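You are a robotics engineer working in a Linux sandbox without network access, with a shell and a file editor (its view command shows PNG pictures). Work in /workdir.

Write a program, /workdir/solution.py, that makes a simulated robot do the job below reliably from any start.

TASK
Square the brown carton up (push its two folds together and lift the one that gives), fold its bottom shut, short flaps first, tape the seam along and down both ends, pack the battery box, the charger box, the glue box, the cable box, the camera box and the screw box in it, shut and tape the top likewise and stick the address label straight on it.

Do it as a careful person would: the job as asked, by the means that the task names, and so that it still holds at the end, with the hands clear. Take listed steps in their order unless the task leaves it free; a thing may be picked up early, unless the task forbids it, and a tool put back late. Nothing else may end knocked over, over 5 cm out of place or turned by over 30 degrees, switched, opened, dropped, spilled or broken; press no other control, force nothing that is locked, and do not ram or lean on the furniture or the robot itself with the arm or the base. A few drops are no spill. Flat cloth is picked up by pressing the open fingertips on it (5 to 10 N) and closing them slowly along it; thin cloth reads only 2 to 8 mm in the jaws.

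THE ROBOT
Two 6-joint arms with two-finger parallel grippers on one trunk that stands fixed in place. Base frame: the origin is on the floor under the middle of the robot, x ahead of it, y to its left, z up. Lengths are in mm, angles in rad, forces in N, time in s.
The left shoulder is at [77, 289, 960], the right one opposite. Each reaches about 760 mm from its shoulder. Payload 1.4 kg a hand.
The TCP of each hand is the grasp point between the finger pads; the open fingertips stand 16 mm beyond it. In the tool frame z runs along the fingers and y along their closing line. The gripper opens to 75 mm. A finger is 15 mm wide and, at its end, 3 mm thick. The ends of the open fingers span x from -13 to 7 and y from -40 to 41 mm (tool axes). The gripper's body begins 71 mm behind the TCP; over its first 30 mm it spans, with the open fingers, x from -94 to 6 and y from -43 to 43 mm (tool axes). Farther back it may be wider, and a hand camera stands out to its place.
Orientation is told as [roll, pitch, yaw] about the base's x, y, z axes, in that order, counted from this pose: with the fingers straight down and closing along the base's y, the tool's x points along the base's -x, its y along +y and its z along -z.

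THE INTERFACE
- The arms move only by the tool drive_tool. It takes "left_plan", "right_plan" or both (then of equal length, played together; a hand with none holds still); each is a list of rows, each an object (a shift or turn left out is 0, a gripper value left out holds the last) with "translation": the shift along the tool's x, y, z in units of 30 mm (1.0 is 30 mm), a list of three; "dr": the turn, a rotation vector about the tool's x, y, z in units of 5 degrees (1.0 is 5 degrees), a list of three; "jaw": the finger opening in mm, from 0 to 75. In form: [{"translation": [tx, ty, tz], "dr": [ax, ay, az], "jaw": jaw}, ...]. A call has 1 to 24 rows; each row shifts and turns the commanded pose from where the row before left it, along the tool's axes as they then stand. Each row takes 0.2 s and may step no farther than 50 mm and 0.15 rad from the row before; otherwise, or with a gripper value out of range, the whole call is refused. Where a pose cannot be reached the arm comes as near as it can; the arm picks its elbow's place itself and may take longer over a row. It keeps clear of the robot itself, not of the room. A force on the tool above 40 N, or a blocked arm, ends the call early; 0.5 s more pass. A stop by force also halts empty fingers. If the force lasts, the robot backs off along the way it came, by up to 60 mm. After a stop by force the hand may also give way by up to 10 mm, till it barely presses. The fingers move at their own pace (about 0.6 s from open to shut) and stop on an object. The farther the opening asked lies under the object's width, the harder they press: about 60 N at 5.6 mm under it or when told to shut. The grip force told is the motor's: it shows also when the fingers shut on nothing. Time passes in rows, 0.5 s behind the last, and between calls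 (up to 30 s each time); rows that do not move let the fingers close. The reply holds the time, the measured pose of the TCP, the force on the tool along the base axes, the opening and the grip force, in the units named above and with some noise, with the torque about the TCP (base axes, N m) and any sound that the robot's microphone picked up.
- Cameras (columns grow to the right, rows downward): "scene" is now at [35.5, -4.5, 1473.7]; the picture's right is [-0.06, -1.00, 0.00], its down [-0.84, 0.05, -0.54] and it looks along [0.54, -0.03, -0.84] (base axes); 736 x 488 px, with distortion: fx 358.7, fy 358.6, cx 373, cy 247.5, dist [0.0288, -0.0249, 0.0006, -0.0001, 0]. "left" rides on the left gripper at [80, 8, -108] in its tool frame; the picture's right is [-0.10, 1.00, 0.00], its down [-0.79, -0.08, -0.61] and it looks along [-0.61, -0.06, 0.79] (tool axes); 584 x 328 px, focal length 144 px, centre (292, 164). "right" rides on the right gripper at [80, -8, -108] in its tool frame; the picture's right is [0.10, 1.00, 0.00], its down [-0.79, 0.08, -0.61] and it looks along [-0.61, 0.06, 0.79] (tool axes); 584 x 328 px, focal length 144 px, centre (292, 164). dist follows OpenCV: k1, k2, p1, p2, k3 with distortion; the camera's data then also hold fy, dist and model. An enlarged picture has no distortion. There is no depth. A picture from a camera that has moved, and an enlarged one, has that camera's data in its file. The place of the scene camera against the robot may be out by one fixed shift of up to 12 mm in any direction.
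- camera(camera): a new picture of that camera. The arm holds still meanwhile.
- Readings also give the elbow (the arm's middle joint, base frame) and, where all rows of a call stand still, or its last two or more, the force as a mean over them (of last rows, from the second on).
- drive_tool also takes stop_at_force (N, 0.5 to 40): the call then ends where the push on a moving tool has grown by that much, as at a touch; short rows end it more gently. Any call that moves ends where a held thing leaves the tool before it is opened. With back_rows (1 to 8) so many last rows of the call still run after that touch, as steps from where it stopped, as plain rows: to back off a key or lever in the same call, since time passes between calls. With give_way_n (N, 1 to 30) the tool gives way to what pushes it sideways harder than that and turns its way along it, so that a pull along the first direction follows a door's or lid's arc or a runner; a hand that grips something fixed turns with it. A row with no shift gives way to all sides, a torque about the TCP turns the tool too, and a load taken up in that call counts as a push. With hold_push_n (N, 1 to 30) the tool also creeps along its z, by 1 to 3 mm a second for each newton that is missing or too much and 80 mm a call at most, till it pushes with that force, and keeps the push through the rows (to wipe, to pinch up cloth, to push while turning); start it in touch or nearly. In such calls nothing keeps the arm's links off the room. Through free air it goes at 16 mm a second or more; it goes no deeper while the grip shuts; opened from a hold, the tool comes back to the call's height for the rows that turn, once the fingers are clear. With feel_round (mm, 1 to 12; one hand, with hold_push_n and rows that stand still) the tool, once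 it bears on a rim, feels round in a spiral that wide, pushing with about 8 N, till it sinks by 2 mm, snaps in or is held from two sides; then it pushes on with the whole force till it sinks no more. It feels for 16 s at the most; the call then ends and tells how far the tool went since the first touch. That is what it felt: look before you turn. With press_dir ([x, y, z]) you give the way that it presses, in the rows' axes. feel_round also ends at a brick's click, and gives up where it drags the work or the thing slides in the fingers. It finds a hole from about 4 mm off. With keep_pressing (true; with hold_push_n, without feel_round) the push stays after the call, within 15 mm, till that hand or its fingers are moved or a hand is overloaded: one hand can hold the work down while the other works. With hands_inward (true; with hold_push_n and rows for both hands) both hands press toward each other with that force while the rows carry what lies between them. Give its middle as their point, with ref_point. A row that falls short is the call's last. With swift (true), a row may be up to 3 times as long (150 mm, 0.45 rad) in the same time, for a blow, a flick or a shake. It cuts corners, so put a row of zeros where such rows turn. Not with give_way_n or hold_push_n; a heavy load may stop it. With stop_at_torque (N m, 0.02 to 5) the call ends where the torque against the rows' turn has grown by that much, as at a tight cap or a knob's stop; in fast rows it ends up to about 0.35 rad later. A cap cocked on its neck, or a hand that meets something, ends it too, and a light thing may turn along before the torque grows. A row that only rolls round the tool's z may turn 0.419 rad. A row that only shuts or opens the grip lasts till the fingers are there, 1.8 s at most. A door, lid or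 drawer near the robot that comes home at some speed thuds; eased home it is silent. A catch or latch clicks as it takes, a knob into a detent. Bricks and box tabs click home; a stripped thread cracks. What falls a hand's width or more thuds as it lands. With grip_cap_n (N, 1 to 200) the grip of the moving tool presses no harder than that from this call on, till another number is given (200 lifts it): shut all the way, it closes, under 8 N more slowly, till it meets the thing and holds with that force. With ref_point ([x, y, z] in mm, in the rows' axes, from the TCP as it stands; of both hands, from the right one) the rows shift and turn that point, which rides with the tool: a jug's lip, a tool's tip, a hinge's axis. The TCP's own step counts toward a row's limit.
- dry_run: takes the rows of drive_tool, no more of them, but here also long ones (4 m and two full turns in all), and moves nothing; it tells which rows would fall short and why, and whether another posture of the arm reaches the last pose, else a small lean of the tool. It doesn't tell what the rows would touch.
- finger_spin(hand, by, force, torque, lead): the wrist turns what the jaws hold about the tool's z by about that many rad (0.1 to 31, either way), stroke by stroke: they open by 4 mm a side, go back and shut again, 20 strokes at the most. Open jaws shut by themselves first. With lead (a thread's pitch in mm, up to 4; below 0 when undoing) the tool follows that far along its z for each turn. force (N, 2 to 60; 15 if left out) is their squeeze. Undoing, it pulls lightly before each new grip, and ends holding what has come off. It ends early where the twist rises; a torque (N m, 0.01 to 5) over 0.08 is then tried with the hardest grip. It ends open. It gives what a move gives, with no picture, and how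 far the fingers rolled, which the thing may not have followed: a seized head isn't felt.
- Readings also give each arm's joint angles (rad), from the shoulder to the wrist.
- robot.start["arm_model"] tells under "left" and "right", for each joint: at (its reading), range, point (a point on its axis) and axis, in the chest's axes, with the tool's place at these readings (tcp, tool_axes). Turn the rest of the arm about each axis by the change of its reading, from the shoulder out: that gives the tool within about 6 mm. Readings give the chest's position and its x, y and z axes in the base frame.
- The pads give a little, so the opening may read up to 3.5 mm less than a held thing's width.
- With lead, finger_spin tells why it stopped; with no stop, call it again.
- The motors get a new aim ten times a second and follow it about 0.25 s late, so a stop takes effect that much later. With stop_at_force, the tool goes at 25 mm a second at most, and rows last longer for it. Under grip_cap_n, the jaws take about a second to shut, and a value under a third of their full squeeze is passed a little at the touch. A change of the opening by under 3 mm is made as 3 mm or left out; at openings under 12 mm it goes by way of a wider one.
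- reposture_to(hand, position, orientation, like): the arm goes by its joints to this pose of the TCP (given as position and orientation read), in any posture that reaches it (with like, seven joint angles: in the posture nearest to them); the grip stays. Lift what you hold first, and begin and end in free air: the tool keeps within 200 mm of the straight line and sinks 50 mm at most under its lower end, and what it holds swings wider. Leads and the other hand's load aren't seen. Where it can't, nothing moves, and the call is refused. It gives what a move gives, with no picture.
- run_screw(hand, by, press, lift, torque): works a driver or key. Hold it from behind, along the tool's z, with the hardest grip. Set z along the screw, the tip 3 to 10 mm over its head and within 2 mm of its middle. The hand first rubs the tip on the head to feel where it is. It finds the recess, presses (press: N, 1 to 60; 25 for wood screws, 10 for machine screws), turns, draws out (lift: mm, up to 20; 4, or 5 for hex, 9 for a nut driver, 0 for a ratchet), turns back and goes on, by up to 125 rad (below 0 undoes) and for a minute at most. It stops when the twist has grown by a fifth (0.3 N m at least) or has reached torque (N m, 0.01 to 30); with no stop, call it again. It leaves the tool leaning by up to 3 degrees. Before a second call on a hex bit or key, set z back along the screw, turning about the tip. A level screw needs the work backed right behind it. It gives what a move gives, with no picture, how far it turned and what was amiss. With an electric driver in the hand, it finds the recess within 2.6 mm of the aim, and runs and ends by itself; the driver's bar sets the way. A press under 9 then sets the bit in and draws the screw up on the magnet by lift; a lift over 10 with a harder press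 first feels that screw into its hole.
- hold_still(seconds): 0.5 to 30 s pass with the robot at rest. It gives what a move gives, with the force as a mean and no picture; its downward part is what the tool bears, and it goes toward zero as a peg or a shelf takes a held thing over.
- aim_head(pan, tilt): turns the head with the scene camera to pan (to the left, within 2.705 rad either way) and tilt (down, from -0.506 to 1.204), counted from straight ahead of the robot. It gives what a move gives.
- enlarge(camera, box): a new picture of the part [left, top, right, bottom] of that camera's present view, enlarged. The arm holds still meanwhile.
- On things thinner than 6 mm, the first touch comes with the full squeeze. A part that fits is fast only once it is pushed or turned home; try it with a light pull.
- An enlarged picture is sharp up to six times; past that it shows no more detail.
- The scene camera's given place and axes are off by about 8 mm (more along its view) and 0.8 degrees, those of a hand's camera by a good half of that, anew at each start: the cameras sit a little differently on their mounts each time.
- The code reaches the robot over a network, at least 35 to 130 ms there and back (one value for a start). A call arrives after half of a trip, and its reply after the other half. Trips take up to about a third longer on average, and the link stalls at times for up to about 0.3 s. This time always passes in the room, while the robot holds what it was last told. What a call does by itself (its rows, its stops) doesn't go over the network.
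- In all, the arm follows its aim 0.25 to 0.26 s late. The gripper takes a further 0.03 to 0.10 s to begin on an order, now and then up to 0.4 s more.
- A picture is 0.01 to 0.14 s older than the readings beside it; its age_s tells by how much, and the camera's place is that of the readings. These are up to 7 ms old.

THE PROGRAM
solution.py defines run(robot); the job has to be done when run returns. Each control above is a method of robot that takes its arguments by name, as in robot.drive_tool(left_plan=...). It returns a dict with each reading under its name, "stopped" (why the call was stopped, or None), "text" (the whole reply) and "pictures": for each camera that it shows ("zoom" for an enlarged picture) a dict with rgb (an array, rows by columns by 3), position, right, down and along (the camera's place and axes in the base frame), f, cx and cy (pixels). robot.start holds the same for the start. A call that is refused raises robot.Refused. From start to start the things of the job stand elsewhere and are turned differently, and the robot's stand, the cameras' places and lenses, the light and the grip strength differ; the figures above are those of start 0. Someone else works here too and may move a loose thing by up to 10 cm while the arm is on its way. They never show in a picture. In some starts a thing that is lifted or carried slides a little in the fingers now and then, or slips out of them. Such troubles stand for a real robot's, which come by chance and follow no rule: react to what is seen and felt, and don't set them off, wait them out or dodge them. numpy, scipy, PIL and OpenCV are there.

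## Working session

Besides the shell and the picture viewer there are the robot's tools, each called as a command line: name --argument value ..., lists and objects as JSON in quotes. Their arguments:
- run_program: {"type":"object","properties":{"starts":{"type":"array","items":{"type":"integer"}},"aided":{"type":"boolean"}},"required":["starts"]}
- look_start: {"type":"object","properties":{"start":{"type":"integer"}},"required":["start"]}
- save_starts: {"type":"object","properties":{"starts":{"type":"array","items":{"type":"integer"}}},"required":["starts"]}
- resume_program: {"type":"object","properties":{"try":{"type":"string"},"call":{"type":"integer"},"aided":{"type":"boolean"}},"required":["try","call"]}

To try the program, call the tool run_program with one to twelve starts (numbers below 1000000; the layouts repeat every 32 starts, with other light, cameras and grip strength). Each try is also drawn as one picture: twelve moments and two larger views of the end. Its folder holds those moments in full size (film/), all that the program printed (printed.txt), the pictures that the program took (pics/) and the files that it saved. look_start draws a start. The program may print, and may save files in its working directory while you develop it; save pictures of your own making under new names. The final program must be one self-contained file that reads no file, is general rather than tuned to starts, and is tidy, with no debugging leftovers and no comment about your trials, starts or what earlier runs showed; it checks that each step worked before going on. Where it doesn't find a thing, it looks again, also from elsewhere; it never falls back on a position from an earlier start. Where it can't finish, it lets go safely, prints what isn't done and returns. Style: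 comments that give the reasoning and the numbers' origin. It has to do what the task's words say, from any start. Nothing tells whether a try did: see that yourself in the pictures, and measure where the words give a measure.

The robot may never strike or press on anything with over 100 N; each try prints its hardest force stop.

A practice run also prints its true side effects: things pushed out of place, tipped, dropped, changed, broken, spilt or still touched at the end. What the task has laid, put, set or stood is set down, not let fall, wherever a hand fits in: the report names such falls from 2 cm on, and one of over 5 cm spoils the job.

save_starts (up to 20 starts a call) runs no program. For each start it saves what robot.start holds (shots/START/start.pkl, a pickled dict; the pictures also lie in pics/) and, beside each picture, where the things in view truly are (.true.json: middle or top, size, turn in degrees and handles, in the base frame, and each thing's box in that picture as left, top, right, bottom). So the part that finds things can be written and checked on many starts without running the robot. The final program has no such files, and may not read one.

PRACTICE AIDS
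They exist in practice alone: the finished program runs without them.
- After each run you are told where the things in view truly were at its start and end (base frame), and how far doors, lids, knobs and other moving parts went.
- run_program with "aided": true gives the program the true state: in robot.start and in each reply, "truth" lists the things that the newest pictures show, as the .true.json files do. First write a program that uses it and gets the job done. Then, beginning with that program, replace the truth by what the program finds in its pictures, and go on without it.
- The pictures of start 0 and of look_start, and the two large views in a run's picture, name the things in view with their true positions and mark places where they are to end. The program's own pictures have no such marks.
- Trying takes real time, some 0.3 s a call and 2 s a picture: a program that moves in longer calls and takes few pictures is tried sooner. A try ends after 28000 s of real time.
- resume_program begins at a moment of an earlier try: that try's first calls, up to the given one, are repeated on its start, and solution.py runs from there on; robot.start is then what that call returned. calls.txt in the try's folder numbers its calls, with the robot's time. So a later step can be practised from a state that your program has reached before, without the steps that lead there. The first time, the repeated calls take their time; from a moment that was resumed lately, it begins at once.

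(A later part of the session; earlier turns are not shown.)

```bash
cd /workdir; sed -n 360,700p src/job.py
```

```text
            before = self.carton
            self.carry(lambda start: tipping_way(start, self.plan.tipping, self.tipped))
            self.expect([0, 1, 2, TIPPED], (*self.plan.tipping, self.tipped + 1))
            self.check_carton(before)
        raise Failed("the carton does not tip over")

    # ---- flaps

    def fold(self, pose_of, normal_of, angles, force, most):
        """Both fingertips follow their flaps; each pushes the harder the more its flap lags."""
        arms, forces = self.arms, both(lambda hand: force)
        for last, angle in zip(angles, angles[1:]):
            for via in ((last + angle) / 2, angle, angle):
                arms.follow(both(lambda hand: [pose_of(hand, via), pose_of(hand, angle)]), step=9,
                            push=both(lambda hand: forces[hand] * normal_of(hand, angle)))
                lags = both(lambda hand: arms.lag(hand) @ normal_of(hand, angle))
                forces = both(lambda hand: np.clip(forces[hand] + 0.2 * lags[hand], 1, most))
                if max(lags.values()) < 8 or min(forces[hand] for hand in HANDS if lags[hand] >= 8) == most:
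                    break

    def come_to_flaps(self, pose_of, normal_of, angle):
        for hand in HANDS:
            self.scene.go(hand, shifted(pose_of(hand, angle, 18), 35 * Z), jaw=0)
        self.confirm_carton()
        self.arms.together(lambda hand: pose_of(hand, angle, 18), step=12)
        self.arms.settle(*HANDS, within=2.5, tries=2)
        self.arms.together(lambda hand: pose_of(hand, angle), lambda hand: 2 * normal_of(hand, angle), step=6)

    def fold_short_flaps(self):
        """They stay shut only after they have been bent far in and held there."""
        self.check_carton()
        self.move_to(self.plan.tipping if self.tipped == 1 else self.plan.packing)
        arms, place, top, entries = self.arms, self.carton[:3], TOP[self.tipped], self.flaps(short=True)

        def pose_of(hand, angle, off=3.0):
            return short_flap_pose(hand, place, top, angle, off)

        def normal_of(hand, angle):
            return turn(Z, place[2]) @ vec(0, -SIDE[hand] * cos(angle), -sin(angle))

        first = min(0, *self.carton[entries])
        self.come_to_flaps(pose_of, normal_of, first)
        self.fold(pose_of, normal_of, (first, 20, 40, 60, 90, 120, 140, 155), 3, 4)
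        arms.hold(4)
        arms.follow(both(lambda hand: [pose_of(hand, angle) for angle in (130, 100, 70, 50)]), push=both(lambda hand: 0 * Z), step=10)
        arms.together(lambda hand: shifted(arms.goal(hand), 75 * Z - 30 * normal_of(hand, 0)), step=20)
        self.expect(entries, 88)
        self.check_carton()

    def crease_long_flaps(self):
        """Held shut for a while, they spring back to about 53 degrees: near enough for one hand to shut both."""
        self.check_carton()
        self.move_to(self.plan.tipping if self.tipped == 1 else self.plan.packing)
        arms, place, top, entries = self.arms, self.carton[:3], TOP[self.tipped], self.flaps(short=False)

        def pose_of(hand, angle, off=3.0):
            return long_flap_pose(hand, place, top, angle, off)

        def normal_of(hand, angle):
            return turn(Z, place[2]) @ vec(SIDE[hand] * cos(angle), 0, -sin(angle))

        first = min(self.carton[entries]) - 3
        self.come_to_flaps(pose_of, normal_of, first)
        self.fold(pose_of, normal_of, np.linspace(first, 90, 7), 5, 11)
        arms.together(lambda hand: pose_of(hand, 90), lambda hand: -9 * Z, rows=2)
        arms.hold(7)
        away = both(lambda hand: turn(Z, place[2]) @ Y * SIDE[hand])
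        arms.together(lambda hand: pose_of(hand, 90), lambda hand: 0 * Z, rows=2)
        arms.follow(both(lambda hand: [pose_of(hand, 70), pose_of(hand, 50, 8), pose_of(hand, 30, 15),
                                       shifted(pose_of(hand, 30, 15), 150 * away[hand] + 30 * Z)]), step=12)
        self.expect(entries, 53)
        self.check_carton()
        if min(self.carton[entries]) < 30:
            raise Failed("a long flap springs back too far")

    # ---- tape

    def see_gun_in_hand(self):
        if not self.holds("right"):
            raise Failed("the tape gun was lost")
        views = [self.scene.look("right"), self.scene.look_closer("slip")]
        if not self.scene.locate("slip", views, (3, 1, 3, 2, 6, 3), play=15):
            raise Failed("the tape gun does not sit in the hand as it should")
        held = gun_in_hand(self.world["slip"])
        self.note_grip("right", "gun", inverse(held))
        self.arms.arm["right"].point = held[0] + held[1] @ ROLLER
        return held

    def shut_long_flaps(self, place, top):
        """The open left fingers come down astride the seam and close in as the flaps go down."""
        arms, K = self.arms, turn(Z, place[2])
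        arms.arm["left"].point = TIP_CORNER
        self.scene.go("left", straddle_pose(place, top, 75), jaw=75)
        self.confirm_carton()
        arms.settle("left", within=2, tries=2)
        arms.line("left", straddle_pose(place, top, 44), step=10, jaw=68)
        if self.carton[self.flaps(short=False)].min() < 80:
            for above, jaw, force in ((32, 58, 5), (18, 48, 9)):
                arms.line("left", straddle_pose(place, top, above), push=-force * Z, step=6, jaw=jaw, rows=2)
        arms.bear("left", straddle_pose(place, top, 0), K @ PIN_PUSH, step=6, jaw=42)
        if arms.spot("left")[2] > top + 13:
            raise Failed("the long flaps do not go down")
        self.expect(self.flaps(short=False), 90)

    def lay_tape(self):
        """Up the far right end wall, along the seam and down the other end, never leaving the card: tape holds only
        where the roller has pressed it, and is cut as soon as it is pulled off the card. The soft hold lets the
        carton slide a little, so both edges are found by feel. True if tape was heard to unroll on both walls."""
        arms, scene, place, top = self.arms, self.scene, self.carton[:3], TOP[self.tipped]
        K, held, aside = turn(Z, place[2]), inverse(self.held["right"][1]), 0.0

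        def roll(along, height, pitch, push=(0, 0), step=7):
            nonlocal aside
            arms.line("right", taping_pose(place, held, along, height, pitch, aside), push=K @ vec(0, *push), step=step, swing=4)
            if not self.holds("right"):
                raise Failed("the tape gun was lost")
            off, along, height = K.T @ (arms.spot("right") - vec(*place[:2], 0))
            aside = np.clip(aside - 0.5 * off, -14, 14)
            return along, height

        scene.go("right", taping_pose(place, held, -190, top - 20, 25))
        self.shut_long_flaps(place, top)
        roll(-160, top - 55, 25, step=15)
        held = self.see_gun_in_hand()
        roll(-150, top - 55, 25)
        arms.settle("right", within=3)
        arms.heard = ""
        wall, _ = roll(-135, top - 55, 25, (4, 0))
        wall, _ = roll(wall, top - 55, 25, (4, 0))
        wall, _ = roll(wall, top - 12, 25, (4, 1))
        for up in range(-6, 24, 4):
            along, _ = roll(wall, top + up, 25, (4, 1))
            if along > wall + 10:
                break
        first_leg = "rip" in arms.heard
        _, height = roll(along + 8, top + 12, 22, (1, -4))
        for along in (70, 105):
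            _, height = roll(wall + along, height, 20, (1, -6))
        # The tape now holds the flaps; the left hand makes way and holds the carton by the far flap.
        arms.shift("left", 40 * Z, push=0 * Z, step=10)
        arms.arm["left"].point = TIP
        scene.go("left", pin_pose(place, top, 30), jaw=0, but=["carton"])
        arms.bear("left", pin_pose(place, top, -4), PIN_PUSH[2] * Z, step=6)
        for along, pitch in ((140, 10), (175, 0), (205, -25), (235, -50)):
            _, height = roll(wall + along, height, pitch, (1, -6))
        for beyond in range(245, 285, 4):
            along, lower = roll(wall + beyond, height, -55, (1, -4))
            if lower < height - 8:
                break
        arms.heard = ""
        along, _ = roll(along, lower - 5, -58, (-4, -1))
        along, _ = roll(along, top - 30, -58, (-4, -1))
        for down in (1, 3, 4):
            along, height = roll(along, top - 55, -58, (-4, -down))
            if height < top - 48:
                break
        last_leg = "rip" in arms.heard
        roll(along + 25, top - 55, -45)
        roll(along + 42, top - 58, -25)
        roll(along + 42, top + 55, -25, step=12)
        arms.shift("left", vec(0, 30, 40), push=0 * Z, step=12)
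        self.expect(self.flaps(short=True), 90)
        return first_leg and last_leg

    def tape(self):
        self.check_carton()
        if self.holds("right") and distance(self.carton, self.plan.taping) > 14:
            self.put("right", self.world["gun"])
        if not self.holds("right"):
            self.move_to(self.plan.taping)
            self.world["slip"] = np.zeros(6)
            self.fetch("gun")
            self.check_carton()
        unrolled = self.lay_tape()
        self.scene.rest("left")
        self.put("right", self.world["gun"])
        self.check_carton()
        if not (self.scene.sees_tape(TOP[self.tipped]) and unrolled):
            raise Failed("the tape does not run along the seam and down both ends")

    # ---- packing

    def over_carton(self):
        """The left hand's pose above the open top."""
        return best_of((entry_pose(self.carton, lean) for lean in (12, 18, 24, 30)), lambda pose: self.scene.room("left", pose, []))[0]

    def pack(self, name):
        arms, scene = self.arms, self.scene
        if name in self.packed:
            return
        self.check_carton()
        if self.holds("left") and distance(self.carton, self.plan.packing) > 14:
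            self.park(name)
        self.move_to(self.plan.packing)
        self.fetch(name)
        entry, inside = self.over_carton(), packing_pose(self.carton, name, self.held["left"][1])
        scene.go("left", entry)
        if not self.holds("left"):
            raise Failed("the load was lost on the way")
        self.confirm_carton()
        arms.settle("left", within=3, tries=2)
        arms.line("left", blend(entry, inside, 0.8), step=15)
        self.packed.add(name)
        arms.line("left", shifted(inside, 10 * Z), step=10)
        self.set_down("left", inside, 13)
        arms.line("left", blend(inside, entry, 0.2), step=8)
        arms.line("left", entry, step=20)
        scene.look("left")

    # ---- label

    def take_label(self):
        arms, scene, plan = self.arms, self.scene, self.plan
        self.check_carton()
        if not scene.locate("label", [scene.look_closer("label")], (8, 8, 3)):
            scene.find("label")
        if plan.labelling_needs(self.carton[:3])[1] < 0.5:
            self.move_to(plan.choose(places_near(self.carton, range(325, 461, 15), range(-20, -261, -20), range(0, 61, 15)), plan.labelling_needs))
        place, grasp = self.world["label"], plan.label_grasp(self.carton)[0]
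        scene.go("left", label_pose(place, -95, LABEL_HEIGHT + 10, *grasp), jaw=26)
        arms.line("left", label_pose(place, -75, LABEL_HEIGHT, *grasp), step=12)
        arms.settle("left")
        arms.line("left", label_pose(place, LABEL_GRIP, LABEL_HEIGHT, *grasp), step=6)
        arms.settle("left", tries=2)
        arms.grip("left", 0)
        self.held["left"] = "label", grasp[0]
        arms.follow({"left": [label_pose(place, LABEL_GRIP - back, LABEL_HEIGHT + up, *grasp) for back, up in ((10, 8), (30, 25), (60, 60), (100, 150))]}, step=7)
        # It hangs on from the fingertips, sagging a little.
        arms.arm["left"].carried = np.array([(0, 0.2 * grasp[0] / 90 * z, 16 + z, 38) for z in (30, 70)])

    def stick_label(self):
        arms, scene = self.arms, self.scene
        if not self.holds("left"):
            self.take_label()
        top, spot, roll = TOP[3], label_spot(self.carton), self.held["left"][1]
        scene.go("left", label_pose(spot, -11, top + 110, roll))
        arms.line("left", label_pose(spot, -11, top + 88, roll))
        arms.settle("left")
        arms.follow({"left": [label_pose(spot, along, top + up, roll) for along, up in ((-11, 70), (-21, 55), (-31, 35), (-39, 15), (-42, 5))]}, step=6)
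        arms.arm["left"].carried = EMPTY

        def dab(along, across, then=lambda: None):
            arms.line("right", dab_pose(spot, along, across, 12), step=15)
            arms.line("right", dab_pose(spot, along, across), push=-4 * Z, step=4)
            then()
            arms.line("right", dab_pose(spot, along, across, 12), push=0 * Z, step=6)

        def let_go():
            arms.grip("left", 14)
            arms.line("left", label_pose(spot, -85, top + 8, roll), step=5)
            self.forget("left")

        scene.go("right", dab_pose(spot, 42, 0, 40), jaw=0)
        dab(42, 0, let_go)
        arms.line("left", label_pose(spot, -130, top + 50, roll))
        scene.rest("left")
        for along, across in ((0, 0), (-42, 22), (-42, -22), (42, -22), (42, 22)):
            dab(along, across)
        arms.shift("right", 40 * Z)
        self.check_carton()
        self.world["label"] = np.r_[spot, top]
        if not scene.locate("label", [scene.look_closer("carton")]):
            raise Failed("the label is not on the carton")

    def return_gun(self):
        for _ in range(4):
            self.refind("gun")
            if self.holds("right"):
                self.put("right", self.gun_home)
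            # Well within the 50 mm and 30 degrees that are allowed.
            if np.linalg.norm((self.world["gun"] - self.gun_home)[:2]) < 25 and abs(wrap(self.world["gun"][2] - self.gun_home[2])) < 15:
                return
            blocks = self.scene.blocks("gun")
            self.take("gun", best_of(grasps_for("gun"), lambda grasp: min(self.plan.grasp_room("gun", state, grasp, blocks)
                                                                         for state in (self.world["gun"], self.gun_home)))[0])
        raise Failed("the tape gun could not be put back")

    # ---- the whole

    def free_hands(self):
        """Whatever is still held is laid down."""
        if self.holds("left") and self.held["left"][0] in BOXES:
            self.park(self.held["left"][0])
        self.scene.rest()

    def steps(self):
        def closing(end):
            return [(f"fold the short {end} flaps", self.fold_short_flaps), (f"fold the long {end} flaps", self.crease_long_flaps),
                    (f"tape the {end}", self.tape)]

        return [("look round", self.look_round), ("make room", self.make_room), ("square the carton up", self.square_up),
                ("turn its bottom up", lambda: self.tip_till(1)), *closing("bottom"), ("stand it upright", lambda: self.tip_till(3)),
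                *((f"pack the {name} box", functools.partial(self.pack, name)) for name in BOXES),
                *closing("top"), ("stick the label on", self.stick_label)]

    def back_off(self):
        """Stop pushing, then draw the hands back along their fingers and up; out of the carton straight up."""
        arms = self.arms
        arms.together(arms.pose, lambda hand: 0 * Z, rows=3)
        for hand in HANDS:
            if not self.holds(hand):
                self.forget(hand)
            p, R = arms.goal(hand)
            if hand == "left" and self.tipped == 3 and p[2] < TOP[3] + 60 and gap(np.array([(*p, 0)]), [self.scene.block_of("carton")]) < -15 \
                    and self.carton[self.flaps(short=True)].max() < 45:
                arms.line(hand, self.over_carton(), step=12)
                continue
            options = [(p - back * R[:, 2] + up * Z, R) for back, up in ((35, 35), (0, 45), (40, 0), (0, 0))]
            if self.held.get(hand, "-")[0] == "gun" and abs(R[2, 2]) < 0.5:
                # The roller comes off an end wall first.
                outward = turn(Z, self.carton[2]) @ Y
                outward *= np.sign(outward @ (arms.spot(hand) - local(self.carton, 0, 0, 0)))
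                options = [(p + out * outward + up * Z, R) for out, up in ((25, 70), (0, 70), (0, 0))]
            arms.line(hand, best_of(options, lambda pose: 1 + self.scene.room(hand, pose, []))[0], step=12)

    def attempt(self, name, step):
        """Each step begins by looking, so after a mishap it can simply be begun again."""
        for _ in range(3):
            try:
                step()
                return True
            except (Failed, self.robot.Refused) as trouble:
                print(f"{name}: {trouble}")
            try:
                self.back_off()
            except (Failed, self.robot.Refused) as trouble:
                print(f"backing off: {trouble}")
        return False


def run(robot):
    job = Job(robot)
    steps = job.steps()
    while steps and job.attempt(*steps[0]):
        del steps[0]
    tidying = [("put the tape gun back", job.return_gun)] * (job.gun_home is not None) + [("clear the hands", job.free_hands)]
    steps += [step for step in tidying if not job.attempt(*step)]
    print("Not done: " + "; ".join(name for name, _ in steps) if steps else "The parcel is packed, taped and labelled.")
```

```bash
cd /workdir; cat src/things.py src/room.py src/poses.py
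```

```text
# ---------------------------------------------------------------- the things' shapes

CORNERS = np.array(list(itertools.product((0, 1), repeat=3)), float)
# Length, width and height, in the order of packing.
BOXES = {"battery": (88, 52, 18), "charger": (72, 46, 34), "glue": (104, 30, 26),
         "cable": (84, 44, 24), "camera": (56, 42, 22), "screw": (58, 38, 20)}
# The carton: half its inner length and width, half a wall's height, flap length and card thickness.
HALF_LONG, HALF_WIDE, HALF_HIGH, FLAP, CARD = 120.0, 85.0, 51.0, 86.0, 3.6
# Height of the walls' middle when it rests on a long wall, the open top flaps, the other wall, the bottom.
MIDDLE = TABLE + vec(HALF_WIDE + CARD, HALF_HIGH + FLAP - 1, HALF_WIDE + CARD, HALF_HIGH + 1.5)
# Height of the shut flaps when the carton is upside down, and when it is upright.
TOP = {tipped: MIDDLE[tipped] + HALF_HIGH + 3 for tipped in (1, 3)}
WALLS, TIPPED = 3, 12
BOARD, BOARD_LEAN = (420.0, 297.0), 25.0
# The label juts 24 mm from its feeder; the fingertips take the first 12.
LABEL, LABEL_HEIGHT, LABEL_GRIP = (114.0, 76.0), 815.0, -45.0
# The tape gun, seen from above with the handle toward -x, from the middle of its bounding box.
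ROLL, ROLL_RADIUS, HUB_RADIUS, ROLLER, HANDLE_Y = vec(36.5, 10, 0), 53.5, 37.0, vec(142.5, -49, 0), -17.0
GUN_HEIGHT, GUN_WEIGHT, GUN_BALANCE = TABLE + 29, 4.4, vec(20, 0, 0)
# Tool poses in the gun's frame. Only with the camera toward the gun's head does the arm reach the whole seam.
CARRY_GRIP = vec(-70, HANDLE_Y, 0), leaning(0, 0, 0)
TAPE_GRIP = vec(-55, HANDLE_Y, 0), leaning(0, 0, 0, 180)


def block(low, high):
    return np.asarray(low, float) + CORNERS * np.subtract(high, low)


def on_table(state, height):
    """The pose of a thing whose state begins with x, y and yaw."""
    return vec(state[0], state[1], height), turn(Z, state[2])


def placed(parts, pose):
    return [part @ pose[1].T + pose[0] for part in parts]


def box_shape(name, state):
    """The white box shows against the table by its bright top alone, the others by their colour."""
    length, width, height = BOXES[name]
    material, foot = ("white", height) if name == "charger" else (name, 0)
    part = block((-length / 2, -width / 2, foot), (length / 2, width / 2, height))
    return [(material, p) for p in placed([part], on_table(state, TABLE))]


def label_shape(state):
    """The state is x, y, yaw and height."""
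    half = vec(*LABEL, 0) / 2
    return [("white", p) for p in placed([block(-half, half)], on_table(state, state[3]))]


def board_shape(state):
    half = BOARD[0] / 2
    foot, K = on_table(state, TABLE)
    return [("white", p) for p in placed([block((0, -half, 0), (3, half, BOARD[1]))], (foot, K @ turn(Y, BOARD_LEAN)))]


def gun_shape(pose):
    ring = np.array([(cos(a), sin(a), 0) for a in range(0, 360, 12)])
    roll, hub = np.vstack([ROLL + ROLL_RADIUS * ring + z * Z for z in (-24.5, 24.5)]), ROLL + HUB_RADIUS * ring + 24.5 * Z
    handle = block((-150, HANDLE_Y - 9.6, -16), (-22, HANDLE_Y + 9.6, 13.5))
    return list(zip(("tape", "red", "red"), placed([roll, hub, handle], pose)))


def finger_shape(pose):
    """The shut fingers as their own camera sees them: half widths along the tool's z, on the side toward it."""
    rungs = np.array([[(7, y, z), (7, -y, z)] for y, z in ((1.2, 10.1), (6.2, -16.5), (22.9, -56.7))])
    return [("black", p) for p in placed([np.vstack(rungs[:2]), np.vstack(rungs[1:])], pose)]


def carton_shape(state):
    """The state is x, y, yaw, the angle of the walls (0 flat, 90 square) and the flaps' angles (0 open,
    90 shut): left, back, right and front at the bottom, then at the top. The carton begins lying on its
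    front wall, bottom toward -x; the last entry tells how often it has been tipped away from the robot."""
    tipped = round(state[TIPPED])
    lean = 2 * HALF_WIDE * vec(0, -cos(state[3]), sin(state[3]))
    hinges = [vec(0, HALF_LONG, -HALF_WIDE), vec(0, HALF_LONG, -HALF_WIDE) + lean,
              vec(0, -HALF_LONG, -HALF_WIDE) + lean, vec(0, -HALF_LONG, -HALF_WIDE)]
    parts = []
    for side in range(4):
        start, run = hinges[side], hinges[(side + 1) % 4] - hinges[side]
        along = unit(run)
        out, high = np.cross(along, X), HALF_HIGH - (4 if side % 2 == 0 else 0)
        parts.append(start - high * X + CORNERS @ [2 * high * X, run, CARD * out])
        for end, angle in ((-1, state[4 + side]), (1, state[8 + side])):
            edge, face = end * cos(angle) * X - sin(angle) * out, end * sin(angle) * X + cos(angle) * out
            root = start + 3 * along + end * high * X + CARD / 2 * (out - face)
            parts.append(root + CORNERS @ [FLAP * edge, run - 6 * along, CARD * face])
    middle, K = on_table(state, MIDDLE[tipped])
    return [("card", p) for p in placed(parts, (middle, K @ turn(Y, 90 * tipped)))]


@functools.lru_cache(64)
def shape_of(name, *state):
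    if name in BOXES:
        return box_shape(name, state)
    if name == "gun":
        return gun_shape(on_table(state, GUN_HEIGHT))
    return {"carton": carton_shape, "label": label_shape, "board": board_shape}[name](state)


# ---------------------------------------------------------------- keeping clear

# A finger as balls (x, y from its pad, z, radius), then the gripper's body and the camera on its stalk.
FINGER_BALLS = np.array([(-8, 1, 12, 4), (2, 1, 12, 4), (-20, 3, -15, 6), (0, 3, -15, 6), (-55, 8, -55, 8), (-3, 8, -55, 8), (-35, 25, -55, 8)])
BODY_BALLS = np.array([(-44 + r * cos(a), 0.85 * r * sin(a), z, 12) for z, r in ((-81, 38), (-100, 38), (-135, 28), (-166, 25)) for a in range(0, 360, 45)]
                      + [(30, 0, -112, 10), (55, 0, -112, 10), (83, 0, -112, 22)])
# The robot's own stand and the post of its head, as far as the robot keeps its arms off them.
STAND = [(vec(0, 0, 429), np.eye(3), vec(158, 430, 429)), (vec(-60, 0, 1100), np.eye(3), vec(40, 40, 400))]
TABLE_TOP = vec(600, 0, TABLE - 50), np.eye(3), vec(420, 1100, 50)


def tip_at(point, R, tip=TIP):
    return point - R @ tip, R


def local(place, *point):
    """A point given ahead of and left of a place (x, y, yaw), and by its height over the floor."""
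    return vec(place[0], place[1], 0) + turn(Z, place[2]) @ vec(*point)


def cuboid(shape, K):
    """Middle, axes and half sizes of the block with these axes that holds the shape."""
    corners = np.vstack([points for _, points in shape]) @ K
    return K @ (corners.max(0) + corners.min(0)) / 2, K, np.ptp(corners, axis=0) / 2


def arm_balls(hand, pose, width, carried=EMPTY):
    """Balls (x, y, z, radius) that cover the hand, what it carries, and the arm."""
    finger = FINGER_BALLS + (0, width / 2, 0, 0)
    balls = np.vstack([finger, finger * (1, -1, 1, 1), BODY_BALLS, carried])
    balls[:, :3] = balls[:, :3] @ pose[1].T + pose[0]
    q = joints_for(hand, *pose)
    if q is None:
        return balls
    swung, fore = from_rotvec(-SIDE[hand] * q[0] * Z), q[1] + q[2] - FORE_BEND
    upper, forearm = (length * swung @ vec(math.sin(angle), 0, math.cos(angle)) for length, angle in ((UPPER, q[1]), (FORE, fore)))
    elbow, wrist = vec(60, 300 * SIDE[hand], 960) + 20 * swung @ X + upper, pose[0] - pose[1] @ TCP_FROM_WRIST
    links = [(*(elbow - upper * t), 50) for t in (0.25, 0.5, 0.75, 1)] + [(*(elbow + forearm * t), 50 - 10 * t) for t in (0, 0.25, 0.5, 0.75, 1)]
    # The wrist's motor juts out square to the last link.
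    motor = np.cross(wrist - elbow - forearm, swung @ Y) / WRIST_LINK
    return np.vstack([balls, links, (*wrist, 40), (*(wrist + 36 * motor), 30), (*(wrist + 66 * motor), 32)])


def gap(balls, blocks):
    """The least distance between any ball and any block; negative where they overlap."""
    least = 1000.0
    for middle, K, half in blocks:
        beyond = np.abs((balls[:, :3] - middle) @ K) - half
        least = min(least, (np.linalg.norm(np.maximum(beyond, 0), axis=1) + np.minimum(beyond.max(1), 0) - balls[:, 3]).min())
    return least


def gap_between(balls, others):
    return (np.linalg.norm(balls[:, None, :3] - others[:, :3], axis=2) - balls[:, 3:] - others[:, 3]).min()


def footprint(place, ahead, left):
    """Balls just over the table that fill these two ranges, ahead of and left of a place."""
    spans = [np.linspace(low + 10, high - 10, int((high - low) / 22) + 1) for low, high in (ahead, left)]
    points = np.array([(a, b, TABLE + 12) for a in spans[0] for b in spans[1]])
    return np.column_stack([points @ turn(Z, place[2]).T + vec(*place[:2], 0), np.full(len(points), 10.0)])


def best_of(options, rating):
    """The first option that is rated 1 or more, else the best one; and its rating."""
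    best = (None, -math.inf)
    for option in options:
        mark = rating(option)
        if mark > best[1]:
            best = option, mark
        if mark >= 1:
            break
    return best


def places_near(place, xs, ys, yaws):
    """A grid of places, those nearest to the given one first; a degree counts like 3 mm."""
    return sorted((vec(*option) for option in itertools.product(xs, ys, yaws)), key=lambda option: distance(option, place))


def distance(a, b):
    return math.hypot(a[0] - b[0], a[1] - b[1], 3 * wrap(a[2] - b[2]))


# ---------------------------------------------------------------- the hands' poses at the carton

def ledge_pose(place, ahead, height):
    """The left fingertip's corner at the near edge of the flat carton, leant so far that the rising flap misses
    it; leant more to the right where the carton is hard to reach."""
    return tip_at(local(place, ahead, -16, height), leaning(place[2], 34, -np.clip(25 - (place[1] + 150) / 4, 25, 45), 90), TIP_CORNER)


def lifting_pose(place, angle, table=TABLE + 2.5):
    """The right fingers as a wedge under the right fold; as that rises they move to the face of its wall."""
    R = leaning(place[2], 10, 40)
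    at_fold = local(place, -35, -HALF_LONG - 172 * cos(angle), table + 2 + 172 * sin(angle)) + R[:, 2] * min(4 + angle, 25)
    on_wall = local(place, -20, -HALF_LONG - 150 * cos(angle) - 8 * sin(angle), table + 2 + 150 * sin(angle) - 8 * cos(angle))
    return tip_at(at_fold + (on_wall - at_fold) * np.clip((angle - 60) / 30, 0, 1), R)


def poke_pose(hand, stop, lean, off=0.0):
    """A shut fingertip on an end wall. A stop is the point between the fingertips, the carton's yaw and how far it
    has been tipped; the lean is forward and inward."""
    (point, yaw, tipped), side = stop, SIDE[hand]
    return tip_at(point + turn(Z, yaw) @ Y * side * (HALF_LONG + 3 + off), leaning(yaw, lean[0] - tipped, -lean[1] * side))


def short_flap_pose(hand, place, top, angle, off=3.0):
    """A fingertip outside a short flap. Past 100 degrees it moves toward the crease and stands more upright,
    to stay clear of the end wall."""
    side, past = SIDE[hand], max(angle - 100, 0)
    arm = 68 - 0.3 * past
    point = local(place, 0, side * (HALF_LONG + 1 - arm * sin(angle) + off * cos(angle)), top - 4 + arm * cos(angle) + off * sin(angle))
    return tip_at(point, leaning(place[2], 5, -side * (28 - 0.3 * past), 90 * side))


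def long_flap_pose(hand, place, top, angle, off=3.0):
    """The left fingertip outside the near long flap, the right one outside the far flap, leant as its reach needs."""
    side, arm = SIDE[hand], 70 - 0.2 * max(angle - 50, 0)
    point = local(place, -side * (HALF_WIDE + 2 - arm * sin(angle) + off * cos(angle)), 5 * side - 5, top - 1 + arm * cos(angle) + off * sin(angle))
    forward = 10 if hand == "left" else np.clip(6 + (math.hypot(place[0] + 25, place[1] + 280) - 450) / 2.5, 6, 24)
    return tip_at(point, leaning(place[2], forward, -48 * side, 90 * side))


def straddle_pose(place, top, above):
    """The open left fingers astride the seam, one on each long flap."""
    return tip_at(local(place, 0, 45, top + 1 + above), leaning(place[2], 0, -55, 90), TIP_CORNER)


def pin_pose(place, top, above):
    """The left fingertip on the far flap, beside the roller's track."""
    return tip_at(local(place, 66, 30, top + above), leaning(place[2] - 142, 52, 0, -90))


def taping_pose(place, held, along, height, pitch, aside=0.0):
    """The right hand level, across the seam, with the gun's head down and pitched toward the way it goes. The
    place given is the roller's; held is the gun's pose in the tool frame."""
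    gun = tip_at(local(place, aside, along, height), leaning(place[2], 90, 0, pitch) @ TAPE_GRIP[1].T, ROLLER)
    return compose(gun, inverse(held))


def gun_balls(held):
    balls = np.array([(*ROLL, 56), (*ROLLER, 14), (*(ROLL + ROLLER) / 2, 30), (-110, HANDLE_Y, 0, 17), (-142, HANDLE_Y, 0, 17)])
    return np.column_stack([balls[:, :3] @ held[1].T + held[0], balls[:, 3]])


def box_balls(name, held):
    length, width, height = BOXES[name]
    points = np.array([(x * (length - height) / 2, y * (width - height) / 2, height / 2) for x in (-1, 0, 1) for y in (-1, 1)])
    return np.column_stack([points @ held[1].T + held[0], np.full(6, height / 2)])


def hand_for(name):
    return "right" if name == "gun" else "left"


def frame_of(name, state):
    return on_table(state, GUN_HEIGHT if name == "gun" else TABLE)


def grasps_for(name, upright=False):
    """Tool poses in a thing's own frame, the plainest first. For packing only nearly upright ones will do; they hold
    a box 18 mm off its middle, so that the hand's bulk and its camera both fit between the carton's ends."""
    if name == "gun":
        return [TAPE_GRIP] + [(CARRY_GRIP[0], leaning(0, forward, 0)) for forward in (0, 15, 30, 40) if not upright]
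    length, _, height = BOXES[name]
    leans = [(10, 0)] if upright else [(f * s, side) for side in (0, 9, -9) for f in range(0, 51, 10) for s in (1, -1)]
    yaws = (0, 180) if upright or length > 60 else (0, 180, 90, 270)
    return [tip_at(turn(Z, yaw) @ vec(18 * upright, 0, max(height - 15, 5 + 10 * abs(sin(forward)))), leaning(yaw, forward, side))
            for forward, side in leans for yaw in yaws]


def width_in(name, grasp):
    """How wide the thing is between the fingers."""
    return 21.0 if name == "gun" else BOXES[name][1 if abs(grasp[1][1, 1]) > 0.7 else 0]


# Where each box goes: how far ahead of the carton's middle, on which other box, and how far the hand leans for it
# to get its bulk past the wall. The ends stay free for the short flaps to swing in.
LANES = {"battery": (-3, (), 0), "charger": (54, (), 22), "glue": (-55, (), -14),
         "cable": (-3, ("battery",), 0), "camera": (50, ("charger",), 18), "screw": (-3, ("battery", "cable"), 0)}


def packing_pose(place, name, grasp):
    """The left hand lengthwise in the carton, camera to the left: only so does it fit in."""
    ahead, under, lean = LANES[name]
    height = TABLE + 2 * CARD + sum(BOXES[other][2] for other in under) + BOXES[name][1] / 2 * abs(sin(lean))
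    K = turn(Z, place[2]) @ turn(Y, -lean) @ turn(Z, 90 if grasp[1][0, 0] > 0 else -90)
    return compose((local(place, ahead, 0, height), K), grasp)


def entry_pose(place, lean):
    """A held box just over the open top flaps."""
    return tip_at(local(place, 0, -12, MIDDLE[3] + HALF_HIGH + FLAP + 42), leaning(place[2], lean * 2 / 3, -lean, 90))


def label_pose(place, along, height, roll, lean=55):
    """The left fingers slanting down toward the label, one over and one under it."""
    return tip_at(local(place, along, 0, height), leaning(place[2], lean, 0, roll))


def label_spot(place):
    """On the near long flap, long side along the seam, as the board shows it."""
    return vec(*local(place, -42, 0, 0)[:2], place[2] - 90)


def dab_pose(spot, along, across, above=0.0):
    """The right fingertip on the label."""
    return tip_at(local(spot, along, across, TOP[3] + above), leaning(spot[2], -25, 25))


def poke_point(place, tipped, offset):
    """The point between the fingertips: so far from the walls' middle toward the top flaps."""
    return local(place, 0, 0, MIDDLE[tipped]) + turn(Z, place[2]) @ turn(Y, 90 * tipped) @ X * offset


def moving_way(start, end, tipped):
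    """Stops that lift the carton just off the table, held over its centre of mass, and set it down elsewhere."""
    a, b = (poke_point(place, tipped, (0, -10, 0, 18)[tipped]) for place in (start, end))
    return [(a, start[2], 0)] + [(a + (b - a) * t + 7 * Z, start[2] + (end[2] - start[2]) * t, 0) for t in (0, 0.25, 0.5, 0.75, 1)] + [(b, end[2], 0)]


def tipping_way(start, end, tipped):
    """Stops that turn the carton a quarter round its centre of mass, its lowest edge 20 mm over the table."""
    offset = 13 if tipped else 0
    a, b = poke_point(start, tipped, offset), poke_point(end, tipped + 1, offset)
    way = [(a, start[2], 0)]
    for angle in range(0, 91, 15):
        point = a + (b - a) * angle / 90
        point[2] = TABLE + 20 + (a[2] - TABLE) * cos(angle) + (b[2] - TABLE) * sin(angle)
        way.append((point, start[2] + (end[2] - start[2]) * angle / 90, angle))
    return way + [(b - Z, end[2], 90)]


def flat_between(a, b, t):
    """The flat carton part of the way from one place to another, turning about its own middle."""
    start, end = local(a, 0, -HALF_WIDE, 0), local(b, 0, -HALF_WIDE, 0)
    yaw = a[2] + wrap(b[2] - a[2]) * t
    return vec(*local((*(start + (end - start) * t)[:2], yaw), 0, HALF_WIDE, 0)[:2], yaw)


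def flat_footprint(place, left=HALF_LONG):
    return footprint(place, (-HALF_HIGH - FLAP, HALF_HIGH + FLAP), (-HALF_LONG - 2 * HALF_WIDE, left))
```

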